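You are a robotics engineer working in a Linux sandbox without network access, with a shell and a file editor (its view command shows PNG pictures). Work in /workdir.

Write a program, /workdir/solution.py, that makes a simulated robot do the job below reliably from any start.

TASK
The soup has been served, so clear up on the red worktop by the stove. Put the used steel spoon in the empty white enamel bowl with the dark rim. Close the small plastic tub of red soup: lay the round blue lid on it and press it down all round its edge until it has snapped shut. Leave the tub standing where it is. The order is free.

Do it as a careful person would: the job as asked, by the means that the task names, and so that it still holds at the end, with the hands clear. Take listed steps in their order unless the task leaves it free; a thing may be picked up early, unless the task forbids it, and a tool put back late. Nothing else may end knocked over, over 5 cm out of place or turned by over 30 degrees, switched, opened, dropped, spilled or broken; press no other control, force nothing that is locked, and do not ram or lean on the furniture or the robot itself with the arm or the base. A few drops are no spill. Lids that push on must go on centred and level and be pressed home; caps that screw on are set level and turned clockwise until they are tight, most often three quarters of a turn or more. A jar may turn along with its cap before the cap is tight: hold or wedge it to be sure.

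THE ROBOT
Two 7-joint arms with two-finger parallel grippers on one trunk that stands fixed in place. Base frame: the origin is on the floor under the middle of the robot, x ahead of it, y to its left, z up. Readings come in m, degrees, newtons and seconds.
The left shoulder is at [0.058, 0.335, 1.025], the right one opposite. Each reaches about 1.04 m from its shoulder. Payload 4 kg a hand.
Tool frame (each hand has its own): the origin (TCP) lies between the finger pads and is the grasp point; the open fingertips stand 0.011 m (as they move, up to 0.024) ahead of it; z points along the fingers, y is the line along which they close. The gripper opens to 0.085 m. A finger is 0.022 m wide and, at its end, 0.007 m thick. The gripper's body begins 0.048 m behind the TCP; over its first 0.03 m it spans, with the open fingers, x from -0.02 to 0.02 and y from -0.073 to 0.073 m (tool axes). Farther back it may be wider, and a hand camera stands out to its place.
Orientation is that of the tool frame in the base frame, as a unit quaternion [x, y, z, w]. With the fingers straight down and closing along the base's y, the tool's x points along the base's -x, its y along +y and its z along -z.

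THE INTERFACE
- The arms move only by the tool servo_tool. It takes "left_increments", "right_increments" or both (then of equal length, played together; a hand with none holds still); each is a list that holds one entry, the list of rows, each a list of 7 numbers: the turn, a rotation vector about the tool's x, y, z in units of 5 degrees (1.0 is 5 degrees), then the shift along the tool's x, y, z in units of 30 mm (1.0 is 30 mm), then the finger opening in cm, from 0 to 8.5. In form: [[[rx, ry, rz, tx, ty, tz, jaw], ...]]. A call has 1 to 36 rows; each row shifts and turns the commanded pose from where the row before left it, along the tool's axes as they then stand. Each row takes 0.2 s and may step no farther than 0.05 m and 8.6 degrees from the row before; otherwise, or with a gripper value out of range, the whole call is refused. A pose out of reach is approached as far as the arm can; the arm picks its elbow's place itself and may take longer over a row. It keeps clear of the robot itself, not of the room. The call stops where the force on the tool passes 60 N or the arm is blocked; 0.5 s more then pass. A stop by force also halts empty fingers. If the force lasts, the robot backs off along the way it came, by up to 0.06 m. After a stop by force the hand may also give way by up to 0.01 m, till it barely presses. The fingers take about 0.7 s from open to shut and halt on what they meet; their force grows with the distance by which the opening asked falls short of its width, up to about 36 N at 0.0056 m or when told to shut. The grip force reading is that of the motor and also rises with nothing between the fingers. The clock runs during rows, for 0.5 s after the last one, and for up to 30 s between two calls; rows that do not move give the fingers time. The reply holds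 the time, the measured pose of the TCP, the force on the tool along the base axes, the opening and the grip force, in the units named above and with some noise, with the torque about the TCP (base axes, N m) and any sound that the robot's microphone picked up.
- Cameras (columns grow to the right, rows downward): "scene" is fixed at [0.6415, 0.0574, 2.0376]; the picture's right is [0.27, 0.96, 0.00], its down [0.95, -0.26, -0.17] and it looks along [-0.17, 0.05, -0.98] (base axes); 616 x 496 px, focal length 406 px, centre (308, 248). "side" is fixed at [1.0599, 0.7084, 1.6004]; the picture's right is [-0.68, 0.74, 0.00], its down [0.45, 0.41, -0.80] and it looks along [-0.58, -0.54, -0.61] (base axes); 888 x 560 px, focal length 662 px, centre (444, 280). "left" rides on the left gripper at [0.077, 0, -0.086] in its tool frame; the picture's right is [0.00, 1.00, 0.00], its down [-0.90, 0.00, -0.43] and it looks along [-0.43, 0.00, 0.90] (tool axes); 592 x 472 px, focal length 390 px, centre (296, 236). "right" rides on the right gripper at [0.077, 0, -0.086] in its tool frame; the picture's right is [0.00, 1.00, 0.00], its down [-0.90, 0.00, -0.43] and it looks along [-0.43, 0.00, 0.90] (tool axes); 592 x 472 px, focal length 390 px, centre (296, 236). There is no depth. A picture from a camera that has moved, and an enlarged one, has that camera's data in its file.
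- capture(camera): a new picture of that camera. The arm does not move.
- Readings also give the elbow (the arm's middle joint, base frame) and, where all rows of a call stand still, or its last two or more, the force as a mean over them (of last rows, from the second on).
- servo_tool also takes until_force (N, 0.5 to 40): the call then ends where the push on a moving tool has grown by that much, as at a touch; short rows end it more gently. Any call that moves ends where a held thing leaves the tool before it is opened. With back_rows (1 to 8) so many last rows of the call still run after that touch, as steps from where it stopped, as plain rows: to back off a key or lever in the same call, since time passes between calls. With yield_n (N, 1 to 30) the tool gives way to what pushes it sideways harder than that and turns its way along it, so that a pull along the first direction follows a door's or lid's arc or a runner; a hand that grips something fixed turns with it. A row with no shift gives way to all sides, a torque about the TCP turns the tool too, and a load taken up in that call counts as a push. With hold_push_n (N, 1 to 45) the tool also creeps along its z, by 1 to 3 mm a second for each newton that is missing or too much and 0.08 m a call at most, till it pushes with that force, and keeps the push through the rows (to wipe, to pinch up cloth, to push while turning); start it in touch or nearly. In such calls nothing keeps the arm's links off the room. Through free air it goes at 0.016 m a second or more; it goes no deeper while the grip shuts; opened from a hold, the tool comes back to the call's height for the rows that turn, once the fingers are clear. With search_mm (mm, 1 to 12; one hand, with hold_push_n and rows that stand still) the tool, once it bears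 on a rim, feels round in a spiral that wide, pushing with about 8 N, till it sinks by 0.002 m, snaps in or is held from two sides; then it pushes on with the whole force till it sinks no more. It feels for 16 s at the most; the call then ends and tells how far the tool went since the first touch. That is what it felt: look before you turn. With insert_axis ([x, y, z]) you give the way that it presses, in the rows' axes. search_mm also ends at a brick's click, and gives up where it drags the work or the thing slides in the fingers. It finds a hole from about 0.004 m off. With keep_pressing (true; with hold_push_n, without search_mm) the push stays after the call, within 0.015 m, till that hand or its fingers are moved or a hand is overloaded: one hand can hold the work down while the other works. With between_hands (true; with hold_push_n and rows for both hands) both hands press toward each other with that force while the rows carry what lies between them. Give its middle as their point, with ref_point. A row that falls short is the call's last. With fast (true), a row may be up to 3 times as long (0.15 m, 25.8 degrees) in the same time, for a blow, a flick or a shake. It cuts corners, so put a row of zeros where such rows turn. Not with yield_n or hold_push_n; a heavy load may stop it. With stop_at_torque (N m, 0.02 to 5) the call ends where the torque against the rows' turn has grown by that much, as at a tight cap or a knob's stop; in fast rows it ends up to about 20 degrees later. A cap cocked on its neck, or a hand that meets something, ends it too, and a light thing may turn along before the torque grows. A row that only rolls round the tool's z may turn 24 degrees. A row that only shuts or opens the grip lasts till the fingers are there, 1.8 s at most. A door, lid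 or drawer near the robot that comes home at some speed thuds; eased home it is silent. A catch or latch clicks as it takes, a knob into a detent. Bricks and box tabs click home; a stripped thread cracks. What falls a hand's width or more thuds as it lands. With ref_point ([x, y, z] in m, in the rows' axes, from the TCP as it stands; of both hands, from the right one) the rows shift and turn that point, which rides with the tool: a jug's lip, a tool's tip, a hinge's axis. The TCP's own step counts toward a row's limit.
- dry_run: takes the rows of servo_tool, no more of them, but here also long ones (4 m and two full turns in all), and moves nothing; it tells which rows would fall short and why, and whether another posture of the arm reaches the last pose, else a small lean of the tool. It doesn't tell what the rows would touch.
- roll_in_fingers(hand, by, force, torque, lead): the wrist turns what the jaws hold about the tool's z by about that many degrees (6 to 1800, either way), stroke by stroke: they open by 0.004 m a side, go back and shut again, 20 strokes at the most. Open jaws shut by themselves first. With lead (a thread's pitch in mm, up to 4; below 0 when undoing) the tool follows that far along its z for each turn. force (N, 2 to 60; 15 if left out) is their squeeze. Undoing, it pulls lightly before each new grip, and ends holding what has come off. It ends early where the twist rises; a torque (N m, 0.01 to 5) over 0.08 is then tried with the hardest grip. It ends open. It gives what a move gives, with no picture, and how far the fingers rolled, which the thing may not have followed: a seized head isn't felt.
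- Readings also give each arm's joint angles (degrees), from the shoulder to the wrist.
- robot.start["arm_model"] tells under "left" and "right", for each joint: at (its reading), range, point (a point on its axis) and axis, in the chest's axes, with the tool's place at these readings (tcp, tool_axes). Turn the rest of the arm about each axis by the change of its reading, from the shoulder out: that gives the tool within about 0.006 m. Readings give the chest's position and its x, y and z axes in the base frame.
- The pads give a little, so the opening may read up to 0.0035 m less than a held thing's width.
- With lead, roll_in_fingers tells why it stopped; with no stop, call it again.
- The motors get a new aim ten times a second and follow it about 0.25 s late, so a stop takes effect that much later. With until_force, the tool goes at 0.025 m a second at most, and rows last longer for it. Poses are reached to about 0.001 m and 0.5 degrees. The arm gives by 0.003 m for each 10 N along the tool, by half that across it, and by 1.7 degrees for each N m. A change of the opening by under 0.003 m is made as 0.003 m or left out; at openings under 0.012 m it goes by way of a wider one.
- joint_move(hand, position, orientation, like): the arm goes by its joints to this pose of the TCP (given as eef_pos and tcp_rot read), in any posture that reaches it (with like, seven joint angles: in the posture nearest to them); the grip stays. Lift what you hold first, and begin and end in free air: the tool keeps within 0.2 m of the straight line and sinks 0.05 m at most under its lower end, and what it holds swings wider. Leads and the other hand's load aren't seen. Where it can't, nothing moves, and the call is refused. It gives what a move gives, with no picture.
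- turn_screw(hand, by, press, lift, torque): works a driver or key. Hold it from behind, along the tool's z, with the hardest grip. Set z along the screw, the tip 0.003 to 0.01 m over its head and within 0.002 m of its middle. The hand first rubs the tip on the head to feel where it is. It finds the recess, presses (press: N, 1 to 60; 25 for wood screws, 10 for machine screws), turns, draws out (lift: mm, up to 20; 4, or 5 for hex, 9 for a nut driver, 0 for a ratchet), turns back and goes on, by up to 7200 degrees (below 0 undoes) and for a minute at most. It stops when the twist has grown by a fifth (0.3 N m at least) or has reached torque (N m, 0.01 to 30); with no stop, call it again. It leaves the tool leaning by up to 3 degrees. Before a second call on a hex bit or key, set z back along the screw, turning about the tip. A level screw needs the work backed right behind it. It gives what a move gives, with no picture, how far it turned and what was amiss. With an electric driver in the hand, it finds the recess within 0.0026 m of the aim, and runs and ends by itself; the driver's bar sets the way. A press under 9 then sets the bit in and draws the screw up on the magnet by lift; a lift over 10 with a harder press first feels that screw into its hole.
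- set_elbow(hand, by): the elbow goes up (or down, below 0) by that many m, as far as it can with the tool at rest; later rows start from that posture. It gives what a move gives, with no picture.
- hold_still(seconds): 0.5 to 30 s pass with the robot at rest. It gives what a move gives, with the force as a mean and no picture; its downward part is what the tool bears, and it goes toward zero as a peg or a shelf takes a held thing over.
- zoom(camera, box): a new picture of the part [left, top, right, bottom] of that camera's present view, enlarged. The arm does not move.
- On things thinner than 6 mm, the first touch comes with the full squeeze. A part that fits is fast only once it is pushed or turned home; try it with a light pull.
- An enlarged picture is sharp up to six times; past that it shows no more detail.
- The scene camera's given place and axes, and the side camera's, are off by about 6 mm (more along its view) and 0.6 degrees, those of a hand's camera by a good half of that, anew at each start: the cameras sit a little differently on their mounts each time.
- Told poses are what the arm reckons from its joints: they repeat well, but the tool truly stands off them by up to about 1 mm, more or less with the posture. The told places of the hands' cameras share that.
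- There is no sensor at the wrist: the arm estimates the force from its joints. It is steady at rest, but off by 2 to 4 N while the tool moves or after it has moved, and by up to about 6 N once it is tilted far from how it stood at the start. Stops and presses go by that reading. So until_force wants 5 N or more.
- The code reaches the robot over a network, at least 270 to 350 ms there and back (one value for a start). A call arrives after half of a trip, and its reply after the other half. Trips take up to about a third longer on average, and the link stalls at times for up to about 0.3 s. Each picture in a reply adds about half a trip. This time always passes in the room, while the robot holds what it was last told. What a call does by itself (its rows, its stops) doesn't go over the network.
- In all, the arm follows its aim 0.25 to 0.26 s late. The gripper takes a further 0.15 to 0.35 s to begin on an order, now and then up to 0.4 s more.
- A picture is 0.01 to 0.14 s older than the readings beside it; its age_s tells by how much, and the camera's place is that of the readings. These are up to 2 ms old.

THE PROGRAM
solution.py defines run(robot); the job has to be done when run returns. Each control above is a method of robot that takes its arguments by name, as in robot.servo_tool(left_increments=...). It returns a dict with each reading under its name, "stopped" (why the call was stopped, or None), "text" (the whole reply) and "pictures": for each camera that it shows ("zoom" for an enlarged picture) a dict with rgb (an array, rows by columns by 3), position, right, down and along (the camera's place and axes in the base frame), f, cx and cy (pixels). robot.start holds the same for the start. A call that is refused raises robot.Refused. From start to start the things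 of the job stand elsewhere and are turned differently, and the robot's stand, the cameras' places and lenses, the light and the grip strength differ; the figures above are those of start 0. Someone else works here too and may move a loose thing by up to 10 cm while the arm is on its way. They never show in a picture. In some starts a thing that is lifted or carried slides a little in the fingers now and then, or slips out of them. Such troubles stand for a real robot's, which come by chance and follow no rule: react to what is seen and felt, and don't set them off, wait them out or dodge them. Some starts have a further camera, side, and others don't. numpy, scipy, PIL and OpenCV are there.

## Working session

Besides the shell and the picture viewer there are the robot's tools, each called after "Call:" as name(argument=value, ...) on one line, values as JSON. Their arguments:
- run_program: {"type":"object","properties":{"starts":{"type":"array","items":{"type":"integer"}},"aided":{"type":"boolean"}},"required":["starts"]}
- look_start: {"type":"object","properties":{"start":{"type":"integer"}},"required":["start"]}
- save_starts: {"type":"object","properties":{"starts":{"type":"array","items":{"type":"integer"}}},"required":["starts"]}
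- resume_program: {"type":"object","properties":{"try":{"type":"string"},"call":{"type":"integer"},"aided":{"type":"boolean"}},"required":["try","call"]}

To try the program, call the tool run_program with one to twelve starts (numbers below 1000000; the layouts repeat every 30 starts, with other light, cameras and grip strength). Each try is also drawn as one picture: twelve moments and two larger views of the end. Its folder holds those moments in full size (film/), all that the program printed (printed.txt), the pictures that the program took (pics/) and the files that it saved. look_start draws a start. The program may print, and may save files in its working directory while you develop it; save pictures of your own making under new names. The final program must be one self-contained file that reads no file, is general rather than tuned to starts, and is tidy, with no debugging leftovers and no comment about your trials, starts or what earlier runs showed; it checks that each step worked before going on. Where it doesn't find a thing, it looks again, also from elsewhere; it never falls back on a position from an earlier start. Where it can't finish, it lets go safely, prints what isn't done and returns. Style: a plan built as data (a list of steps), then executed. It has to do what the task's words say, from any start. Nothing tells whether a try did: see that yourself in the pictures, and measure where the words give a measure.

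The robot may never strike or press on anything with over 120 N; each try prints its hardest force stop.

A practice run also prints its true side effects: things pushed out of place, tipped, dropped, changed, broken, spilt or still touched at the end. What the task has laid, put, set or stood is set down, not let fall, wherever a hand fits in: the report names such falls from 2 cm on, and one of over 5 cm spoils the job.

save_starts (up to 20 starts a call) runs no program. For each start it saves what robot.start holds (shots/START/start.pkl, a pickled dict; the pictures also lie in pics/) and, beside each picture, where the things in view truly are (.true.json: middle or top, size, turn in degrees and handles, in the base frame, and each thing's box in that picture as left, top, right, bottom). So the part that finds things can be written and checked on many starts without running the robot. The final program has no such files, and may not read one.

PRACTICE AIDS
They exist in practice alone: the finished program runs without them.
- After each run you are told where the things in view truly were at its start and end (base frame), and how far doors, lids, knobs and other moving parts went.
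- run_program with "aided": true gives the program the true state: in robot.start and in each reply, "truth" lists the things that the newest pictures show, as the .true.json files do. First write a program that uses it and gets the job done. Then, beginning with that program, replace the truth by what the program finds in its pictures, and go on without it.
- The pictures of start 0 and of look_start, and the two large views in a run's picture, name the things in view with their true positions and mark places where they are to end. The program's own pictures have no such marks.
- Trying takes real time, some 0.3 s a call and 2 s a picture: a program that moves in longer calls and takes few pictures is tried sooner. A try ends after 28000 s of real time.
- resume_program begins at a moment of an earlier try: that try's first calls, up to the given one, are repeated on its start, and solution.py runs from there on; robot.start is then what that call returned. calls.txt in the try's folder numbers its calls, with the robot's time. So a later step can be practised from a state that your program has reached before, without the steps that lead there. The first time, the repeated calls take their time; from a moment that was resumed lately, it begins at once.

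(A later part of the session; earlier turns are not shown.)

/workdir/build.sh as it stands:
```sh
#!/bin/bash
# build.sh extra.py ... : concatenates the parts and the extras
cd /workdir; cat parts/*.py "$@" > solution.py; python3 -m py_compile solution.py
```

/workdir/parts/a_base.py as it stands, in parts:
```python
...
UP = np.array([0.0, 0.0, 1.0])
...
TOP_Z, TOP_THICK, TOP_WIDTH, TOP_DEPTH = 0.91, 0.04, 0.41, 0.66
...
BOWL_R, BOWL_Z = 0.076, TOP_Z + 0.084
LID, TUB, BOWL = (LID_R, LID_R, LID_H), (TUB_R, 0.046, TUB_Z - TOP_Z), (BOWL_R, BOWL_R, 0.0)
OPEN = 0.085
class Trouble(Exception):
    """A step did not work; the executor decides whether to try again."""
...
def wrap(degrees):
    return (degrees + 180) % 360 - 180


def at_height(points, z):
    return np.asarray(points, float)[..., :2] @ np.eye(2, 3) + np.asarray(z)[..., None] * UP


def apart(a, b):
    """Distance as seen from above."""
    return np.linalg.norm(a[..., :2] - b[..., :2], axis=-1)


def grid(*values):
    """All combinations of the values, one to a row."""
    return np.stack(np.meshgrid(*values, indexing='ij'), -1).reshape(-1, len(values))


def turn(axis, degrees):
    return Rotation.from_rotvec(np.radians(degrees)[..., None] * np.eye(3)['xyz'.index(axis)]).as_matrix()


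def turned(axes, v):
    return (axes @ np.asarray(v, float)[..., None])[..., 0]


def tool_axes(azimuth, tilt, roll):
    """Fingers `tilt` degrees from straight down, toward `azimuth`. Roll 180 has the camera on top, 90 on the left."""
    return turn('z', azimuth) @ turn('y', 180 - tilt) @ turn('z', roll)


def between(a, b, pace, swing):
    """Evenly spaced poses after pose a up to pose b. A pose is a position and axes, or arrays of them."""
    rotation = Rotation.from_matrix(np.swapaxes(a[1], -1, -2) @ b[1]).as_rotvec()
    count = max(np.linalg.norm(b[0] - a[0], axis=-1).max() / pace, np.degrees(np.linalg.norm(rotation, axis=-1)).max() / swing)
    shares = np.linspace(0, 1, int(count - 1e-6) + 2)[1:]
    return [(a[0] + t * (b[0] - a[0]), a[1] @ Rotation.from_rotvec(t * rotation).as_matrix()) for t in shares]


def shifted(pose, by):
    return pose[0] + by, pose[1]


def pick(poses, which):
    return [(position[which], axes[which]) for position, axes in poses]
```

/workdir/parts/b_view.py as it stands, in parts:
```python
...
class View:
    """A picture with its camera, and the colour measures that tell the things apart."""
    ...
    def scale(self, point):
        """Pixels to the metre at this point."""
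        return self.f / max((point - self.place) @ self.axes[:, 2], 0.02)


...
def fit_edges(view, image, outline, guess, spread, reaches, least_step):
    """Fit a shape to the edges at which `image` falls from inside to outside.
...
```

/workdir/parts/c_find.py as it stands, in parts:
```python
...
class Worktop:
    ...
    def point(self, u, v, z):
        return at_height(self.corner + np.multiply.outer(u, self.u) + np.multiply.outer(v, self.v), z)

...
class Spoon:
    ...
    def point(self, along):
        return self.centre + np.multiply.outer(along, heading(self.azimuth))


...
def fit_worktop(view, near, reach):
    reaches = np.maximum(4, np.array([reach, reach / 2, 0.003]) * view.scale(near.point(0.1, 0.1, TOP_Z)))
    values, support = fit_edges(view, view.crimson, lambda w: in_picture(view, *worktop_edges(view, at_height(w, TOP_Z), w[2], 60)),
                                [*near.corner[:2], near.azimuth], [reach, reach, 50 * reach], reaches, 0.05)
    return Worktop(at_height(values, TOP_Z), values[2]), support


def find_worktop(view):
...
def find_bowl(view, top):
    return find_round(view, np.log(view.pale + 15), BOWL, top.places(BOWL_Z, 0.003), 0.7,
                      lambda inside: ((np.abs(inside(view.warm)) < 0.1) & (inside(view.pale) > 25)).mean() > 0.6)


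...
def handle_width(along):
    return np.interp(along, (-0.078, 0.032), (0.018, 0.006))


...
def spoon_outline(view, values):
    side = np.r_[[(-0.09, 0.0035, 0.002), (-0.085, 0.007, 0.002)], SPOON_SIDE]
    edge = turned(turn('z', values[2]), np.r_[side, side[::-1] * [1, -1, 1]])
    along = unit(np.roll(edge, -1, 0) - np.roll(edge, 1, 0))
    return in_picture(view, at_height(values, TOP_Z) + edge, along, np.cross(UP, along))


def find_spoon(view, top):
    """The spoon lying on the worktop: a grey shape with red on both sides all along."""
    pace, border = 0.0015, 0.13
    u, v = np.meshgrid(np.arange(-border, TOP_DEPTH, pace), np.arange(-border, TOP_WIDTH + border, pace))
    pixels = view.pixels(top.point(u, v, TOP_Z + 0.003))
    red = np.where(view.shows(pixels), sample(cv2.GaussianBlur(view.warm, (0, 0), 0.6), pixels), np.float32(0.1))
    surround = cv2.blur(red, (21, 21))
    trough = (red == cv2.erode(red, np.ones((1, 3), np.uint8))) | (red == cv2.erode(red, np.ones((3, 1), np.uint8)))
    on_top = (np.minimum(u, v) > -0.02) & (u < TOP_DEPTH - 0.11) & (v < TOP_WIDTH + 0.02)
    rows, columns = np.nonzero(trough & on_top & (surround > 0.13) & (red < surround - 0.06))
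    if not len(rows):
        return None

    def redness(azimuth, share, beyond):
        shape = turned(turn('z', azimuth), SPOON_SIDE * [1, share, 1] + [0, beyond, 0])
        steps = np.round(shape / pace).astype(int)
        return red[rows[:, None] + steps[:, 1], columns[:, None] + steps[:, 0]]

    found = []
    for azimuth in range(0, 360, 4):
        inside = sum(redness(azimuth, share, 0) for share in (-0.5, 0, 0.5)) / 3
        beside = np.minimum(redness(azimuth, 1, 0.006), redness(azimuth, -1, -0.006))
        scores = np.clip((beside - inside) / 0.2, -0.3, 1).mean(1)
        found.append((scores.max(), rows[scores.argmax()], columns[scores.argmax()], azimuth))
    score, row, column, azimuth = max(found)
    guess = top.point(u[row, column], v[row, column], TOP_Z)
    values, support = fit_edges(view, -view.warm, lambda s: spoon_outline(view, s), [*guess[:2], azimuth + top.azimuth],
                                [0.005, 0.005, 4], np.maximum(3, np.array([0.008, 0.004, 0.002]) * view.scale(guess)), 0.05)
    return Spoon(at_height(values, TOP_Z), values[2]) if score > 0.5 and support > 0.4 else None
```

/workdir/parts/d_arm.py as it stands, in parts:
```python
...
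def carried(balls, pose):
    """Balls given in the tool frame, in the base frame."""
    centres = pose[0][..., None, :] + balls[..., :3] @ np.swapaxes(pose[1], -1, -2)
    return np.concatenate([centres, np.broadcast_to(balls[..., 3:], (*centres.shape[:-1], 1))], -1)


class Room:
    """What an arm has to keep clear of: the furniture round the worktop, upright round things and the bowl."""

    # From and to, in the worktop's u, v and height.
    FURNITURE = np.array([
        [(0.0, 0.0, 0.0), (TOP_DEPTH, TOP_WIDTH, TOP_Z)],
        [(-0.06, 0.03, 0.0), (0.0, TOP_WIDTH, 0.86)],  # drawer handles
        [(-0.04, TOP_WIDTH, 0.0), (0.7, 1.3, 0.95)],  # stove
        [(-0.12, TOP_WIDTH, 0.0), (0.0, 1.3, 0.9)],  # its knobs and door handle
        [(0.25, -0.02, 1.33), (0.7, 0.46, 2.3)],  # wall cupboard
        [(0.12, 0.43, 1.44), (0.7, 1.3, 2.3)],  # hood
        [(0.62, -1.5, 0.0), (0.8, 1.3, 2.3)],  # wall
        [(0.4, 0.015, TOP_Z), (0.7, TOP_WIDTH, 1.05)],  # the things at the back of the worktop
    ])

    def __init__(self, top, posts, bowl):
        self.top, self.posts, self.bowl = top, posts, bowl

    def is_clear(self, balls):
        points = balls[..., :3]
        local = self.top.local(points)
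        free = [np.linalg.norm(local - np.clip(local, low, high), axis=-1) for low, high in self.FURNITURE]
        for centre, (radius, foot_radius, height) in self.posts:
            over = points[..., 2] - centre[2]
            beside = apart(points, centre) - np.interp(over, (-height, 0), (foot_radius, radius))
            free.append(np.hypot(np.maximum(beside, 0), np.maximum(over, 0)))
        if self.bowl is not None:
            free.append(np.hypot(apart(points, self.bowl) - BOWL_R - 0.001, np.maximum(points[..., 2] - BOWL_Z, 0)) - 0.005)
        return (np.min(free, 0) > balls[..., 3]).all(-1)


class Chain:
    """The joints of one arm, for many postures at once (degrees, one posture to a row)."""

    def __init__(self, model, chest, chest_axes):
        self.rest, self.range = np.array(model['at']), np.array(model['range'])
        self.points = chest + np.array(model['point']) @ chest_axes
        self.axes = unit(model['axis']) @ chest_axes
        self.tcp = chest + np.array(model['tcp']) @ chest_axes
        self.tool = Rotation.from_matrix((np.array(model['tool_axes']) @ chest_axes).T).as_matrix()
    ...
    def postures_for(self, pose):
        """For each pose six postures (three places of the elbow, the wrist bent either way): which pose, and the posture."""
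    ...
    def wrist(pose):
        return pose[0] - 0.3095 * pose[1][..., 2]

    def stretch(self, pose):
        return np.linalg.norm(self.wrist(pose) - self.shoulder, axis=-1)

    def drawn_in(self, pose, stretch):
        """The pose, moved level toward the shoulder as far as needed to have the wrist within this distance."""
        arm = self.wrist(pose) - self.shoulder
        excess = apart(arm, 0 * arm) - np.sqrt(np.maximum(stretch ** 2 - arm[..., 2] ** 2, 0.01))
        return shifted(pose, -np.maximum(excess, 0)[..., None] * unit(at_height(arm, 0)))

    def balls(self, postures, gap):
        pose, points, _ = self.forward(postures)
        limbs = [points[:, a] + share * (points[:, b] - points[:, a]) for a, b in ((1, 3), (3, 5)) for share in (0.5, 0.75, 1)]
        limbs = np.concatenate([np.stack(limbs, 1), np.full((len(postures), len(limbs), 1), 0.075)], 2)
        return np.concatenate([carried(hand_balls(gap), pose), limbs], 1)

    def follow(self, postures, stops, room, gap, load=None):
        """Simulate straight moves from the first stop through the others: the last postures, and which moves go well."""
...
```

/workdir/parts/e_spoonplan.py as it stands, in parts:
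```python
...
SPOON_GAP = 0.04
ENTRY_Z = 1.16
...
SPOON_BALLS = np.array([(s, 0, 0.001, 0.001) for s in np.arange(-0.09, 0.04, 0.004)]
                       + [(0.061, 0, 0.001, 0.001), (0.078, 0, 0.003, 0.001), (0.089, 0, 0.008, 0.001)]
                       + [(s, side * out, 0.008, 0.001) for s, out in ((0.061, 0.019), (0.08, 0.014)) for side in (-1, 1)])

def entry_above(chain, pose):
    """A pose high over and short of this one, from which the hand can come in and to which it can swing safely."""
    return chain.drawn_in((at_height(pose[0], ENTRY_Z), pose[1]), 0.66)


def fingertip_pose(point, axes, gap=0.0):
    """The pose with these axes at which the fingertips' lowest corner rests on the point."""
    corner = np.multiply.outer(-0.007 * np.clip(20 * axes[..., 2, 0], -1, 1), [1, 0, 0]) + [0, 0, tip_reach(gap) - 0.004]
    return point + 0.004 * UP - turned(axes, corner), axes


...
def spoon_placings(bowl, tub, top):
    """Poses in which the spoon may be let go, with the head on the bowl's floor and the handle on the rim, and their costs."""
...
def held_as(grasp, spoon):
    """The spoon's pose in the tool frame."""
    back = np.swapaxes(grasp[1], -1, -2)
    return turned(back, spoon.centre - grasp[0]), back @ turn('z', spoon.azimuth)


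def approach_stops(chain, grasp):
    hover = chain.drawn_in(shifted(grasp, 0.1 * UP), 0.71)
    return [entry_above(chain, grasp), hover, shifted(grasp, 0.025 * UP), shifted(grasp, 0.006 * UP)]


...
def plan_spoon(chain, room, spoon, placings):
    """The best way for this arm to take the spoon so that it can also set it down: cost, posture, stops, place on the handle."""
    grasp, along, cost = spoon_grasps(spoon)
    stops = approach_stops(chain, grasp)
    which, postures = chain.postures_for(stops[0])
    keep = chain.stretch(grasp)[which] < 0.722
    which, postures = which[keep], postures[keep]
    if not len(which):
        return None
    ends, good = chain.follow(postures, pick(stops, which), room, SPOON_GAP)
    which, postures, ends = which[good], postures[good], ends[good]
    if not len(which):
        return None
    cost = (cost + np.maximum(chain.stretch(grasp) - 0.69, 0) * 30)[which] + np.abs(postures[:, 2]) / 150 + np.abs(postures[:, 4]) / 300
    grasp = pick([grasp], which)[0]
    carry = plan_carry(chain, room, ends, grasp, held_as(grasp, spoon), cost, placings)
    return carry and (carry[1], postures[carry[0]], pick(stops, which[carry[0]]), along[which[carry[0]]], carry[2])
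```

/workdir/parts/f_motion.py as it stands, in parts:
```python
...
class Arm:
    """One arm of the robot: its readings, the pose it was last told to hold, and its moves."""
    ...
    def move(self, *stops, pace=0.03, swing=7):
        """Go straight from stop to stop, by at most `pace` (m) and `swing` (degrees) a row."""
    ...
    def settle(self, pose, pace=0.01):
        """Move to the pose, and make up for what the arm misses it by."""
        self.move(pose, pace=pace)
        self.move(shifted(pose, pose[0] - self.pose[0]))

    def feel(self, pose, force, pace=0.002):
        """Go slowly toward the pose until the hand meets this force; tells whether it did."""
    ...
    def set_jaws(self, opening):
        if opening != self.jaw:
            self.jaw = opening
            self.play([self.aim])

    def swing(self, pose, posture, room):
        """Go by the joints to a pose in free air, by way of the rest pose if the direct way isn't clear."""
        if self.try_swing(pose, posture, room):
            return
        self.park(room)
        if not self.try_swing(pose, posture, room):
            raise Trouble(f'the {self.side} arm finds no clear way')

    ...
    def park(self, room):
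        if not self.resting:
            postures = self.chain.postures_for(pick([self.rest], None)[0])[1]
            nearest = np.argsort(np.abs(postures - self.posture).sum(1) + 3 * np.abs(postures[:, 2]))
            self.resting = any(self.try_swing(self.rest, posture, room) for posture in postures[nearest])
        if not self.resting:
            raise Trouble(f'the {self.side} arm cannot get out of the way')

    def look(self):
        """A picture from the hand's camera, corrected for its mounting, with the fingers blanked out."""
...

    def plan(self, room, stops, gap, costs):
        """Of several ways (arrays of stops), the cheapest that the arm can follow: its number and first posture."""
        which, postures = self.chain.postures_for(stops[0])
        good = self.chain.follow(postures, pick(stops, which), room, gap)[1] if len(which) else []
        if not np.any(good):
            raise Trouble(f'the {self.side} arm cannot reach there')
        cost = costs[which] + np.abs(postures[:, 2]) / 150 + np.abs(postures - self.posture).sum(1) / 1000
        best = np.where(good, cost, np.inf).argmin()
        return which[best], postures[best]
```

```bash
cd /workdir; cut -c1-220 runs/015*/printed.txt; cut -c1-200 runs/011*/printed.txt | head -40; ls runs/016*/pics runs/005*/pics runs/010*/pics
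```

```text
jaws 0.0304 0.1 [0.3, -0.3, -0.1] []
== 12 -0.062
SPOON ([0.753, 0.048, 0.914], -51.0, 0, [0.91, 0.919])
jm [-0.0001  0.0001 -0.0006] [9.6, 53.5, -22.1, 42.8, 12.2, 75.4, 27.4] [0.3927, 0.2791, 1.2771] None 8.9
go left [0.7157 0.0941 0.939 ] err [-0.6  0.  -0.5] 0.27 [-0.2, 0.0, 0.7] []
STOP stopped in row 6 (left hand): the force on the tool changed by as much as was asked; the commanded pose now lies on the row's line, as far along as the tool got
go left [0.7157 0.0941 0.923 ] err [ 0.1  0.1 13.2] 0.05 [0.4, 0.2, 0.3] ["stopped in row 6 (left hand): the force on the tool changed by as much as was asked; the commanded pose now lies on the row's line, as far along 
touch [0.0001 0.0001 0.0012]
go left [0.7157 0.0941 0.9342] err [ 0.1 -0.1  2. ] 0.05 [0.1, 0.2, 2.4] []
jaws 0.0 17.1 [-0.9, -1.0, 3.7] []
go left [0.7157 0.0941 0.965 ] err [-0.4  0.6  0.1] 0.18 [-1.2, 0.9, -0.7] []
0.0
SPOON ([0.814, 0.086, 0.914], -31.0, 0, [0.91, 0.919])
go left [0.7157 0.0941 0.965 ] err [-0.6  0.3 -0.1] 0.19 [-1.2, 1.5, 0.2] []
SPOON ([0.814, 0.086, 0.914], -31.0, 0, [0.91, 0.919])
go left [0.7157 0.0941 0.937 ] err [-0.4 -0.4 -0.3] 0.14 [-1.0, 0.6, 1.5] []
jaws 0.0301 0.2 [-0.5, 1.1, 0.0] []
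go left [0.7157 0.0941 0.955 ] err [-0.7  0.2 -0.9] 0.12 [0.4, 0.8, -0.9] []
== 30 -0.062
SPOON ([0.814, 0.086, 0.914], -31.0, 0, [0.91, 0.919])
go left [0.7575 0.12   0.9548] err [-1.1  0.7 -0.4] 0.22 [0.1, 1.6, -0.7] []
go left [0.7575 0.12   0.9388] err [-0.6  0.  -0.8] 0.34 [0.0, 3.1, 1.2] []
STOP stopped in row 5 (left hand): the force on the tool changed by as much as was asked; the commanded pose now lies on the row's line, as far along as the tool got
go left [0.7575 0.12   0.9228] err [-0.8 -0.1 14. ] 0.29 [-0.5, 3.0, 1.1] ["stopped in row 5 (left hand): the force on the tool changed by as much as was asked; the commanded pose now lies on the row's line, as far along
touch [-0.0008 -0.0001  0.002 ]
go left [0.7575 0.12   0.9348] err [-0.1  0.1  2. ] 0.31 [-1.3, 3.2, 3.3] []
jaws 0.0164 20.7 [-0.4, 2.5, 3.7] []
go left [0.7575 0.12   0.9648] err [-0.1 -0.2  0.2] 0.3 [-0.4, 1.6, -1.4] []
0.0164
SPOON ([0.814, 0.086, 0.942], -32.0, 0, [0.937, 0.946])
STOP stopped in row 4 (left hand): the held thing left the tool; the commanded pose is now the measured one
go left [0.7575 0.12   0.9648] err [-15.    8.9   0.6] 0.3 [-2.1, 1.8, 0.6] ['stopped in row 4 (left hand): the held thing left the tool; the commanded pose is now the measured one']
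SPOON ([0.787, 0.104, 0.914], -31.0, 0, [0.91, 0.919])
go left [0.7575 0.12   0.9368] err [ 0.3 -0.7  3.1] 0.2 [-2.7, 3.4, 5.3] []
jaws 0.0301 0.0 [-2.3, 1.0, 4.6] []
go left [0.7575 0.12   0.9548] err [-0.6  0.2 -1. ] 0.17 [-1.6, 2.1, -0.6] []
== 55 -0.062
SPOON ([0.791, 0.109, 0.914], -37.0, 0, [0.91, 0.919])
go left [0.7316 0.1538 0.9512] err [ 0.2 -0.2  0.6] 0.26 [-0.8, 4.2, 0.4] []
go left [0.7316 0.1538 0.9352] err [-0.  -0.6 -0.6] 0.26 [-1.4, 3.9, 2.0] []
STOP stopped in row 5 (left hand): the force on the tool changed by as much as was asked; the commanded pose now lies on the row's line, as far along as the tool got
go left [0.7316 0.1538 0.9192] err [ 0.2  0.1 14. ] 0.26 [-1.0, 4.1, 2.5] ["stopped in row 5 (left hand): the force on the tool changed by as much as was asked; the commanded pose now lies on the row's line, as far along
touch [0.0002 0.0001 0.002 ]
go left [0.7316 0.1538 0.9312] err [ 0.5 -0.3  2.1] 0.41 [-0.5, 4.4, 5.3] []
jaws 0.0164 21.0 [-0.2, 3.6, 5.3] []
go left [0.7316 0.1538 0.9612] err [-0.2  0.1 -0.5] 0.49 [-0.7, 2.3, 0.3] []
0.0164
SPOON ([0.791, 0.11, 0.941], -36.0, 0, [0.937, 0.946])
go left [0.7316 0.1538 0.9612] err [-0.2  0.3 -0.2] 0.46 [-1.2, 4.7, 0.6] []
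SPOON ([0.791, 0.11, 0.942], -36.0, 0, [0.937, 0.946])
go left [0.7316 0.1538 0.9332] err [-0.  -0.3  0.7] 0.44 [0.8, 4.1, 4.1] []
jaws 0.0304 0.0 [-1.4, 1.5, 3.8] []
go left [0.7316 0.1538 0.9512] err [-0.1 -0.4 -0.7] 0.46 [-0.1, 2.7, 0.2] []
== 20 -0.01
SPOON ([0.791, 0.11, 0.914], -36.0, 0, [0.91, 0.919])
go left [0.7827 0.116  0.9552] err [0.1 0.3 0. ] 0.5 [-0.5, 0.3, 0.2] []
go left [0.7827 0.116  0.9392] err [-0.4  0.3 -0.4] 0.5 [-0.8, 0.0, 0.0] []
STOP stopped in row 4 (left hand): the force on the tool changed by as much as was asked; the commanded pose now lies on the row's line, as far along as the tool got
go left [0.7827 0.116  0.9232] err [-0.3 -0.  13.6] 0.5 [-0.9, -0.5, 2.2] ["stopped in row 4 (left hand): the force on the tool changed by as much as was asked; the commanded pose now lies on the row's line, as far along
touch [-0.0003 -0.      0.0016]
go left [0.7827 0.116  0.9348] err [ 0.  -0.   1.8] 0.18 [-0.9, 0.3, 3.1] []
jaws 0.0112 20.3 [-0.4, -0.4, 3.3] []
go left [0.7827 0.116  0.9652] err [ 0.4 -0.5  0.4] 0.28 [-0.6, 0.1, -0.6] []
0.0112
SPOON ([0.791, 0.11, 0.942], -36.0, 0, [0.938, 0.947])
go left [0.7827 0.116  0.9652] err [ 0.6 -0.2 -0.3] 0.34 [-0.3, 2.9, -0.5] []
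SPOON ([0.791, 0.11, 0.942], -36.0, 0, [0.937, 0.946])
go left [0.7827 0.116  0.9372] err [ 0.5 -0.4  0.3] 0.2 [-1.7, 1.2, 2.7] []
jaws 0.0301 0.1 [-0.8, 1.0, 2.1] []
go left [0.7827 0.116  0.9552] err [ 0.5 -0.4 -1.1] 0.23 [-0.2, 0.8, -0.6] []
== 50 -0.01
SPOON ([0.791, 0.11, 0.914], -36.0, 0, [0.91, 0.919])
go left [0.7742 0.1222 0.9522] err [-0.4 -0.4 -0.2] 0.54 [-0.9, 3.2, 0.5] []
go left [0.7742 0.1222 0.9362] err [-0.2 -0.6 -1. ] 0.32 [0.6, 2.4, 0.7] []
STOP stopped in row 4 (left hand): the force on the tool changed by as much as was asked; the commanded pose now lies on the row's line, as far along as the tool got
go left [0.7742 0.1222 0.9202] err [-0.1 -0.  14.6] 0.38 [0.7, 2.3, 2.6] ["stopped in row 4 (left hand): the force on the tool changed by as much as was asked; the commanded pose now lies on the row's line, as far along 
touch [-0.0001 -0.      0.0026]
go left [0.7742 0.1222 0.9328] err [ 0.2 -0.   1.9] 0.4 [0.5, 3.2, 4.8] []
jaws 0.0112 21.0 [0.3, 3.2, 4.7] []
go left [0.7742 0.1222 0.9622] err [-0.1 -0.  -0. ] 0.26 [-0.3, 3.1, -0.5] []
0.0112
SPOON ([0.791, 0.11, 0.941], -37.0, 0, [0.937, 0.946])
go left [0.7742 0.1222 0.9622] err [ 0.1 -0.  -0.5] 0.22 [-0.1, 3.9, 0.7] []
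SPOON ([0.791, 0.11, 0.941], -37.0, 0, [0.936, 0.946])
go left [0.7742 0.1222 0.9342] err [0.4 0.1 0.9] 0.25 [0.2, 3.5, 2.9] []
jaws 0.0295 0.0 [-0.1, 1.6, 3.1] []
go left [0.7742 0.1222 0.9522] err [ 0.2 -0.1 -0.5] 0.22 [0.2, 3.5, 0.4] []
go right [ 0.7121 -0.2302  1.0564] err [ 0.1 -0.4  0.3] 0.27 [1.7, -2.4, -3.1] []
jm [ 0.0002  0.0005 -0.0002] [13.0, 42.8, -5.4, 46.1, 4.5, 66.4, -2.1] [0.3389, -0.2711, 1.334] None 76.1
go right [ 0.7195 -0.1512  1.0201] err [-0.5 -0.4  0.7] 0.11 [1.3, -2.0, -1.8] []
go right [ 0.7195 -0.1512  1.0111] err [-0.3 -0.2  0. ] 0.12 [0.2, -1.0, -0.8] []
go right [ 0.7195 -0.1512  1.0101] err [-0.1 -0.3  0.4] 0.12 [-0.3, -1.1, -0.2] []
go right [ 0.7195 -0.1512  1.0091] err [-0.2 -0.3  0.5] 0.12 [-0.3, -1.0, 0.3] []
go right [ 0.7195 -0.1512  1.0081] err [-0.2 -0.3  1.4] 0.12 [0.0, -0.9, 1.5] []
go right [ 0.7195 -0.1512  1.0071] err [-0.3 -0.3  2.3] 0.11 [-0.2, -1.0, 2.9] []
go right [ 0.7195 -0.1512  1.0061] err [-0.3 -0.3  3.2] 0.11 [-0.5, -1.0, 4.0] []
go right [ 0.7195 -0.1512  1.0051] err [-0.2 -0.3  4.1] 0.19 [-0.9, -1.2, 5.1] []
go right [ 0.7195 -0.1512  1.0041] err [-0.2 -0.3  5.1] 0.19 [-1.3, -1.3, 6.1] []
go right [ 0.7195 -0.1512  1.0031] err [-0.1 -0.3  6. ] 0.31 [-1.6, -1.4, 7.1] []
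go right [ 0.7195 -0.1512  1.0021] err [ 0.1 -0.3  7. ] 0.45 [-2.1, -1.6, 8.0] []
go right [ 0.7195 -0.1512  1.0011] err [ 0.3 -0.4  8. ] 0.45 [-2.4, -1.7, 9.0] []
go right [ 0.7195 -0.1512  1.0001] err [ 0.6 -0.4  9. ] 0.53 [-2.8, -1.8, 10.1] []
TRUTH pressed {'soup tub': ([0.765, -0.14, 0.945], 0, [0.91, 0.98]), 'soup tub lid': ([0.766, -0.138, 0.982], 4, [0.971, 0.993])}
go right [ 0.7195 -0.1512  1.0251] err [-0.1 -0.1 -0.1] 0.11 [0.4, -2.0, -0.7] []
TRUTH free {'soup tub': ([0.765, -0.14, 0.945], 0, [0.91, 0.98]), 'soup tub lid': ([0.765, -0.142, 0.98], 0, [0.975, 0.985])}
go right [ 0.8064 -0.1279  1.0201] err [ 0.7 -0.2 -0.4] 0.21 [1.6, -1.2, -2.9] []
go right [ 0.8064 -0.1279  1.0111] err [ 0.9  0.2 -0.2] 0.11 [0.8, -1.3, -1.9] []
go right [ 0.8064 -0.1279  1.0101] err [0.8 0.3 0.3] 0.11 [1.0, -1.5, -0.8] []
go right [ 0.8064 -0.1279  1.0091] err [0.8 0.2 0.9] 0.11 [1.0, -1.7, 0.2] []
go right [ 0.8064 -0.1279  1.0081] err [0.7 0.2 1.8] 0.11 [0.9, -1.8, 1.4] []
go right [ 0.8064 -0.1279  1.0071] err [0.7 0.2 2.8] 0.19 [0.7, -1.8, 2.4] []
go right [ 0.8064 -0.1279  1.0061] err [0.8 0.2 3.7] 0.19 [0.5, -1.9, 3.3] []
go right [ 0.8064 -0.1279  1.0051] err [1.  0.3 4.6] 0.31 [0.4, -1.8, 4.1] []
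go right [ 0.8064 -0.1279  1.0041] err [1.2 0.3 5.6] 0.31 [0.1, -2.0, 5.1] []
go right [ 0.8064 -0.1279  1.0031] err [1.1 0.4 6.5] 0.56 [1.3, -1.9, 5.8] []
go right [ 0.8064 -0.1279  1.0021] err [1.2 0.5 7.5] 0.56 [-0.4, -1.9, 6.8] []
go right [ 0.8064 -0.1279  1.0011] err [1.2 0.6 8. ] 0.71 [2.6, -0.6, 7.2] []
go right [ 0.8064 -0.1279  1.0001] err [1.3 0.5 9. ] 0.66 [0.8, -0.9, 8.6] []
TRUTH pressed {'soup tub': ([0.765, -0.14, 0.945], 0, [0.91, 0.98]), 'soup tub lid': ([0.765, -0.14, 0.981], 3, [0.972, 0.989])}
go right [ 0.8064 -0.1279  1.0251] err [-0.1 -0.1 -1.2] 0.11 [0.4, -0.2, -2.4] []
TRUTH free {'soup tub': ([0.765, -0.14, 0.945], 0, [0.91, 0.98]), 'soup tub lid': ([0.765, -0.14, 0.98], 0, [0.975, 0.985])}
runs/005_start0/pics:
000_left.json
000_left.png
000_right.json
000_right.png
000_scene.json
000_scene.png
000_side.json
000_side.png
001_scene.json
001_scene.png
008_zoom.json
008_zoom.png
010_scene.json
010_scene.png
015_right.json
015_right.png
018_right.json
018_right.png
019_zoom.json
019_zoom.png
021_right.json
021_right.png
022_zoom.json
022_zoom.png
023_scene.json
023_scene.png
025_right.json
025_right.png
026_scene.json
026_scene.png
028_right.json
028_right.png
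029_zoom.json
029_zoom.png
030_zoom.json
030_zoom.png
032_scene.json
032_scene.png

runs/010_start0/pics:
024_zoom.json
024_zoom.png
025_side.json
025_side.png
026_zoom.json
026_zoom.png
027_scene.json
027_scene.png
030_zoom.json
030_zoom.png
031_side.json
031_side.png
032_zoom.json
032_zoom.png
034_scene.json
034_scene.png
037_zoom.json
037_zoom.png
038_side.json
038_side.png
039_zoom.json
039_zoom.png
041_scene.json
041_scene.png
043_zoom.json
043_zoom.png
044_side.json
044_side.png
045_zoom.json
045_zoom.png
046_scene.json
046_scene.png
048_zoom.json
048_zoom.png
049_side.json
049_side.png
050_zoom.json
050_zoom.png
051_scene.json
051_scene.png
054_zoom.json
054_zoom.png
055_side.json
055_side.png
056_zoom.json
056_zoom.png
057_scene.json
057_scene.png

runs/016_start0/pics:
000_left.json
000_left.png
000_right.json
000_right.png
000_scene.json
000_scene.png
000_side.json
000_side.png
018_left.json
018_left.png
```

```bash
cd /workdir; python3 - <<'E'
import re
def sub(f,a,b):
    s=open(f).read(); assert s.count(a)==1,(f,a,s.count(a)); open(f,'w').write(s.replace(a,b))
# spoon fit as its own function
sub('parts/c_find.py','''def find_spoon(view, top):''','''def fit_spoon(view, near, reach=0.008):
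    values, support = fit_edges(view, -view.warm, lambda s: spoon_outline(view, s), [*near.centre[:2], near.azimuth],
                                [0.005, 0.005, 4], np.maximum(3, np.array([reach, 0.004, 0.002]) * view.scale(near.centre)), 0.05)
    return Spoon(at_height(values, TOP_Z), values[2]), support


def find_spoon(view, top):''')
sub('parts/c_find.py','''    guess = top.point(u[row, column], v[row, column], TOP_Z)
    values, support = fit_edges(view, -view.warm, lambda s: spoon_outline(view, s), [*guess[:2], azimuth + top.azimuth],
                                [0.005, 0.005, 4], np.maximum(3, np.array([0.008, 0.004, 0.002]) * view.scale(guess)), 0.05)
    return Spoon(at_height(values, TOP_Z), values[2]) if score > 0.5 and support > 0.4 else None''',
'''    spoon, support = fit_spoon(view, Spoon(top.point(u[row, column], v[row, column], TOP_Z), azimuth + top.azimuth))
    return spoon if score > 0.5 and support > 0.4 else None''')
s=open('parts/d_arm.py').read()
a=s.index('class Room:'); b=s.index('class Chain:')
s=s[:a]+'''class Room:
    """What an arm has to keep clear of: the furniture round the worktop, upright round things and the bowl."""

    # From and to, in the worktop's u, v and height.
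    FURNITURE = np.array([
        [(0.0, 0.0, 0.0), (TOP_DEPTH, TOP_WIDTH, TOP_Z)],
        [(-0.06, 0.03, 0.0), (0.0, TOP_WIDTH, 0.86)],  # drawer handles
        [(-0.04, TOP_WIDTH, 0.0), (0.7, 1.3, 0.95)],  # stove
        [(-0.12, TOP_WIDTH, 0.0), (0.0, 1.3, 0.9)],  # its knobs and door handle
        [(0.25, -0.02, 1.33), (0.7, 0.46, 2.3)],  # wall cupboard
        [(0.12, 0.43, 1.44), (0.7, 1.3, 2.3)],  # hood
        [(0.62, -1.5, 0.0), (0.8, 1.3, 2.3)],  # wall
    ])

    def __init__(self, top, posts=(), bowl=None, back=0.4):
        """Posts are a top's middle and a shape. From u = `back` on stand the things that are no part of the job."""
        self.top, self.posts, self.bowl = top, posts, bowl
        self.boxes = [*self.FURNITURE, [(back, 0.015, TOP_Z), (0.7, TOP_WIDTH, 1.05)]]

    def is_clear(self, balls):
        points = balls[..., :3]
        if self.top is None:
            return (points[..., 2] - balls[..., 3] > 1.05).all(-1)
        local = self.top.local(points)
        free = [np.linalg.norm(local - np.clip(local, low, high), axis=-1) for low, high in self.boxes]
        for centre, (radius, foot_radius, height) in self.posts:
            over = points[..., 2] - centre[2]
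            beside = apart(points, centre) - np.interp(over, (-height, 0), (foot_radius, radius))
            free.append(np.hypot(np.maximum(beside, 0), np.maximum(over, 0)))
        if self.bowl is not None:
            free.append(np.hypot(apart(points, self.bowl) - BOWL_R - 0.001, np.maximum(points[..., 2] - BOWL_Z, 0)) - 0.005)
        return (np.min(free, 0) > balls[..., 3]).all(-1)


'''+s[b:]
open('parts/d_arm.py','w').write(s)
sub('parts/e_spoonplan.py','''def entry_above(chain, pose):
    """A pose high over and short of this one, from which the hand can come in and to which it can swing safely."""
    return chain.drawn_in((at_height(pose[0], ENTRY_Z), pose[1]), 0.66)''','''def entry_above(chain, top, pose):
    """A pose high over and short of this one, clear of the wall cupboard, to which the arm can swing safely."""
    pose = chain.drawn_in((at_height(pose[0], ENTRY_Z), pose[1]), 0.66)
    return shifted(pose, -np.maximum(top.local(chain.wrist(pose))[..., :1] - 0.12, 0) * top.u)''')
sub('parts/e_spoonplan.py','''def approach_stops(chain, grasp):
    hover = chain.drawn_in(shifted(grasp, 0.1 * UP), 0.71)
    return [entry_above(chain, grasp), hover, shifted(grasp, 0.025 * UP), shifted(grasp, 0.006 * UP)]''','''def approach_stops(chain, top, pose):
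    """The stops by which the hand comes down to just over a pose."""
    hover = chain.drawn_in(shifted(pose, 0.1 * UP), 0.71)
    return [entry_above(chain, top, pose), hover, shifted(pose, 0.025 * UP), shifted(pose, 0.006 * UP)]''')
sub('parts/e_spoonplan.py','stops = approach_stops(chain, grasp)','stops = approach_stops(chain, room.top, grasp)')
E
cat > parts/g_job.py <<'E'


# ---------------------------------------------------------------- what is known of the scene

# Places to look from: the arm, the camera's u, v and height, and the hand's azimuth (from u) and tilt.
VANTAGES = [('left', 0.0, 0.2, 1.40, 0, 42), ('right', 0.08, -0.05, 1.36, 60, 50),
            ('left', -0.02, 0.34, 1.33, -20, 50), ('left', 0.04, 0.24, 1.30, 0, 30)]


class Job:
    def __init__(self, robot):
        self.robot = robot
        self.arms = {side: Arm(robot, side) for side in ('left', 'right')}
        self.arm = self.top = self.tub = self.bowl = self.lid = self.spoon = self.handle = None

    def room(self, lid=True):
        posts = [(self.tub, TUB), (self.lid if lid else None, LID), (self.handle, (0.025, 0.025, 0.01))]
        back = 0.4 if self.tub is None else max(0.4, self.top.local(self.tub)[0] + 0.075)
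        return Room(self.top, [post for post in posts if post[0] is not None], self.bowl, back)

    def take(self, side):
        """Make this arm the one at work, with the other out of its way."""
        self.arms['right' if side == 'left' else 'left'].park(self.room())
        self.arm = self.arms[side]
        return self.arm


def locate_worktop(job):
    for _ in range(2):
        for camera in ('scene', 'side', 'right', 'left'):
            if job.top is None and camera in job.robot.start['pictures']:
                job.top = find_worktop(View(job.robot.capture(camera=camera)['pictures'][camera]))
        if job.top is not None:
            return
        for arm in job.arms.values():
            arm.park(job.room())
    raise Trouble('the worktop is not to be seen')


def vantage_view(job, side, u, v, z, azimuth, tilt):
    arm, axes = job.take(side), tool_axes(job.top.azimuth + azimuth, tilt, 180)
    pose = job.top.point(u, v, z) - axes @ [0.077, 0, -0.086], axes
    arm.swing(pose, arm.plan(job.room(), pick([pose, pose], None), OPEN, np.zeros(1))[1], job.room())
    arm.set_jaws(OPEN)
    return arm.look()


def survey(job):
    if job.top is None:
        locate_worktop(job)
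    view = vantage_view(job, *VANTAGES[0])
    top, support = fit_worktop(view, job.top, 0.03)
    if support > 0.5:
        job.top = top
    job.tub, job.bowl, job.lid, job.spoon = (find(view, job.top) for find in (find_tub, find_bowl, find_lid, find_spoon))
E
cat > parts/h_spoon.py <<'E'


# ---------------------------------------------------------------- the spoon

def drag_spoon(job):
    """Slide the spoon toward the robot under a fingertip."""
    spoon, room, arm = job.spoon, job.room(), job.take('left')
    u, v, twist, along, azimuth, tilt = grid((0.05, 0.08), (0.24, 0.2, 0.28), (0, -30, 30), (-0.03, -0.06), (-45, -15, 15), (20, 35, 50)).T
    start = fingertip_pose(spoon.point(along) + 0.0025 * UP, tool_axes(azimuth, tilt, 180))
    held = held_as(start, spoon)
    axes = turn('z', twist) @ start[1]
    end = job.top.point(u, v, TOP_Z) - turned(axes, held[0]), axes
    stops = approach_stops(arm.chain, job.top, start) + [shifted(end, 0.006 * UP), shifted(end, 0.1 * UP)]
    load = carried(SPOON_BALLS[::3] + [0, 0, 0.013, 0.01], held)
    free = np.all([room.is_clear(carried(load, pose)) for pose in between(start, end, 0.01, 5)], 0)
    cost = 30 * (u + np.abs(v - 0.24)) + np.abs(wrap(spoon.azimuth + twist - 180)) / 90 + np.abs(twist) / 180 + tilt / 50 - 10 * along
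    best, posture = arm.plan(room, stops, 0.0, np.where(free, cost, np.inf))
    stops, (start, end) = pick(stops, best), pick([start, end], best)
    arm.set_jaws(0.0)
    arm.swing(stops[0], posture, room)
    arm.move(stops[1])
    check_spoon(job, arm.look())
    arm.move(stops[2])
    touch_down(arm, start, 0.004)
    arm.move(shifted(end, (arm.aim[0] - start[0]) * UP), pace=0.006, swing=3)
    arm.move(stops[-1], entry_above(arm.chain, job.top, end))


def check_spoon(job, view):
    """The spoon as seen from close by; it has to be about where it was."""
    spoon, support = fit_spoon(view, job.spoon)
    if support < 0.3 or apart(spoon.centre, job.spoon.centre) > 0.01 or abs(wrap(spoon.azimuth - job.spoon.azimuth)) > 5:
        raise Trouble('the spoon is no longer where it was')
    return spoon


def touch_down(arm, pose, press):
    """Feel down to what the fingertips meet at this pose, and aim `press` (m) deeper."""
    if not arm.feel(shifted(pose, -0.012 * UP), 5) or arm.pose[0][2] > pose[0][2] + 0.006:
        raise Trouble('the fingertips did not touch down where expected')
    arm.move(shifted(arm.aim, -press * UP))


def choose_spoon_grasp(job):
    """Choose the arm and grasp with which the spoon can also be set down; drag the spoon nearer if there is none."""
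    for most in (3.5, 6, np.inf):
        placings = spoon_placings(job.bowl, job.tub, job.top)
        ways = {side: plan_spoon(arm.chain, job.room(), job.spoon, placings) for side, arm in job.arms.items()}
        cost, side = min((way[0] if way else np.inf, side) for side, way in ways.items())
        if cost < most:
            job.take(side)
            job.way = ways[side][1:]
            return
        drag_spoon(job)
        survey(job)
        if job.spoon is None:
            break
    raise Trouble('neither arm can take the spoon to the bowl')


def pick_up_spoon(job):
    arm, (posture, stops, along, carry) = job.arm, job.way
    arm.set_jaws(SPOON_GAP)
    arm.swing(stops[0], posture, job.room())
    arm.move(stops[1])
    spoon = check_spoon(job, arm.look())
    grasp = fingertip_pose(spoon.point(along), turn('z', spoon.azimuth - job.spoon.azimuth) @ stops[1][1])
    arm.move(shifted(grasp, 0.025 * UP))
    arm.settle(shifted(grasp, 0.012 * UP))
    touch_down(arm, grasp, 0.002)
    arm.set_jaws(0.0)
    if abs(arm.gap - handle_width(along)) > 0.003:
        raise Trouble('the fingers missed the spoon')
    arm.move(shifted(grasp, 0.015 * UP), pace=0.008)
    arm.move(carry[1], pace=0.02)


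def set_spoon_in_bowl(job):
    arm, carry = job.arm, job.way[-1]
    arm.move(carry[2], pace=0.02, swing=5)
    view = arm.look()
    bowl = find_bowl(view, job.top)
    print('bowl', bowl, job.bowl)
    arm.feel(carry[3], 6, pace=0.005)
    print(arm.feel(carry[4], 6))
    arm.look()
    arm.set_jaws(arm.gap + 0.016)
    arm.look()
    back = shifted(arm.aim, -0.03 * arm.aim[1][:, 2])
    arm.move(back, pace=0.008)
    arm.move(entry_above(arm.chain, job.top, back))
E
python3 - <<'E'
f='/workdir/parts/f_motion.py'; s=open(f).read()
a=s.index('    def plan(')
s=s[:a]+'''    def plan(self, room, stops, gap, costs):
        """Of several ways (arrays of stops), the cheapest that the arm can follow: its number and first posture."""
        order = np.argsort(costs)[:np.isfinite(costs).sum()]
        order = order[np.all([self.chain.stretch(stop) < 0.722 for stop in pick(stops, order)], 0)]
        for batch in np.array_split(order, len(order) // 60 + 1):
            which, postures = self.chain.postures_for(pick(stops, batch)[0]) if len(batch) else ([], [])
            good = self.chain.follow(postures, pick(stops, batch[which]), room, gap)[1] if len(which) else []
            if np.any(good):
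                cost = costs[batch[which]] + np.abs(postures[:, 2]) / 150 + np.abs(postures - self.posture).sum(1) / 1000
                best = np.where(good, cost, np.inf).argmin()
                return batch[which[best]], postures[best]
        raise Trouble(f'the {self.side} arm cannot reach there')
'''
open(f,'w').write(s)
E
cat > xdev.py <<'E'


# ======== development only
import functools, time as _time
np.set_printoptions(suppress=True, precision=4, linewidth=200)
TRUE = {}
def _fmt(x):
    if isinstance(x, tuple): return '(' + ', '.join(_fmt(y) for y in x) + ')'
    if isinstance(x, float): return '%.3f' % x
    return str(x)
def _trace(name):
    f = globals()[name]
    @functools.wraps(f)
    def g(*a, **k):
        r = f(*a, **k); print('   ', name, '->', _fmt(r)); return r
    globals()[name] = g
for _n in ('fit_worktop', 'find_lid', 'find_tub', 'find_bowl', 'fit_spoon', 'fit_tilted_lid', 'find_handle', 'refit'):
    if _n in globals(): _trace(_n)
class Spy:
    def __init__(s, robot): s.r = robot; s.start = robot.start; s.Refused = robot.Refused; s.n = 0
    def __getattr__(s, name):
        def call(**k):
            s.n += 1
            try: r = getattr(s.r, name)(**k)
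            except s.r.Refused as e:
                print('  #%d %s REFUSED %s' % (s.n, name, e)); raise
            if name == 'capture':
                print('  #%d capture %s' % (s.n, k['camera']), '; '.join('%s %s y%s t%s %s' % (t['name'].split()[-1], t['centre'], t.get('yaw'), t['tilt'], t['foot_top_z']) for t in r.get('truth', []) if t['name'] in ('spoon', 'enamel bowl', 'soup tub', 'soup tub lid')))
            else:
                h = k.get('hand') or ('left' if 'left_increments' in k else 'right')
                extra = [l[:90] for l in r['text'].split('\n') if not l.startswith(('left_', 'right_', 'chest', 'time', 'right joints', 'left joints'))]
                print('  #%d %s %s t=%.0f' % (s.n, name, h[0], r['time']), r[h + '_eef_pos'], 'F', r[h + '_force'], 'gap', r[h + '_finger_gap'], np.round(r[h + '_joint angles']).astype(int), *extra)
            return r
        return call
if 'run' in globals():
    _run = run
    def run(robot): _run(Spy(robot))
E
cat > x2.py <<'E'
def run(robot):
    job=Job(Spy(robot))
    for step in (survey,choose_spoon_grasp,pick_up_spoon,set_spoon_in_bowl,survey):
        t=_time.process_time(); print(step.__name__); step(job); print(' cpu',_time.process_time()-t)
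        if step is choose_spoon_grasp: print(job.way[2],job.way[3][-1])
E
./build.sh xdev.py x2.py && echo ok
```

```text
ok
```

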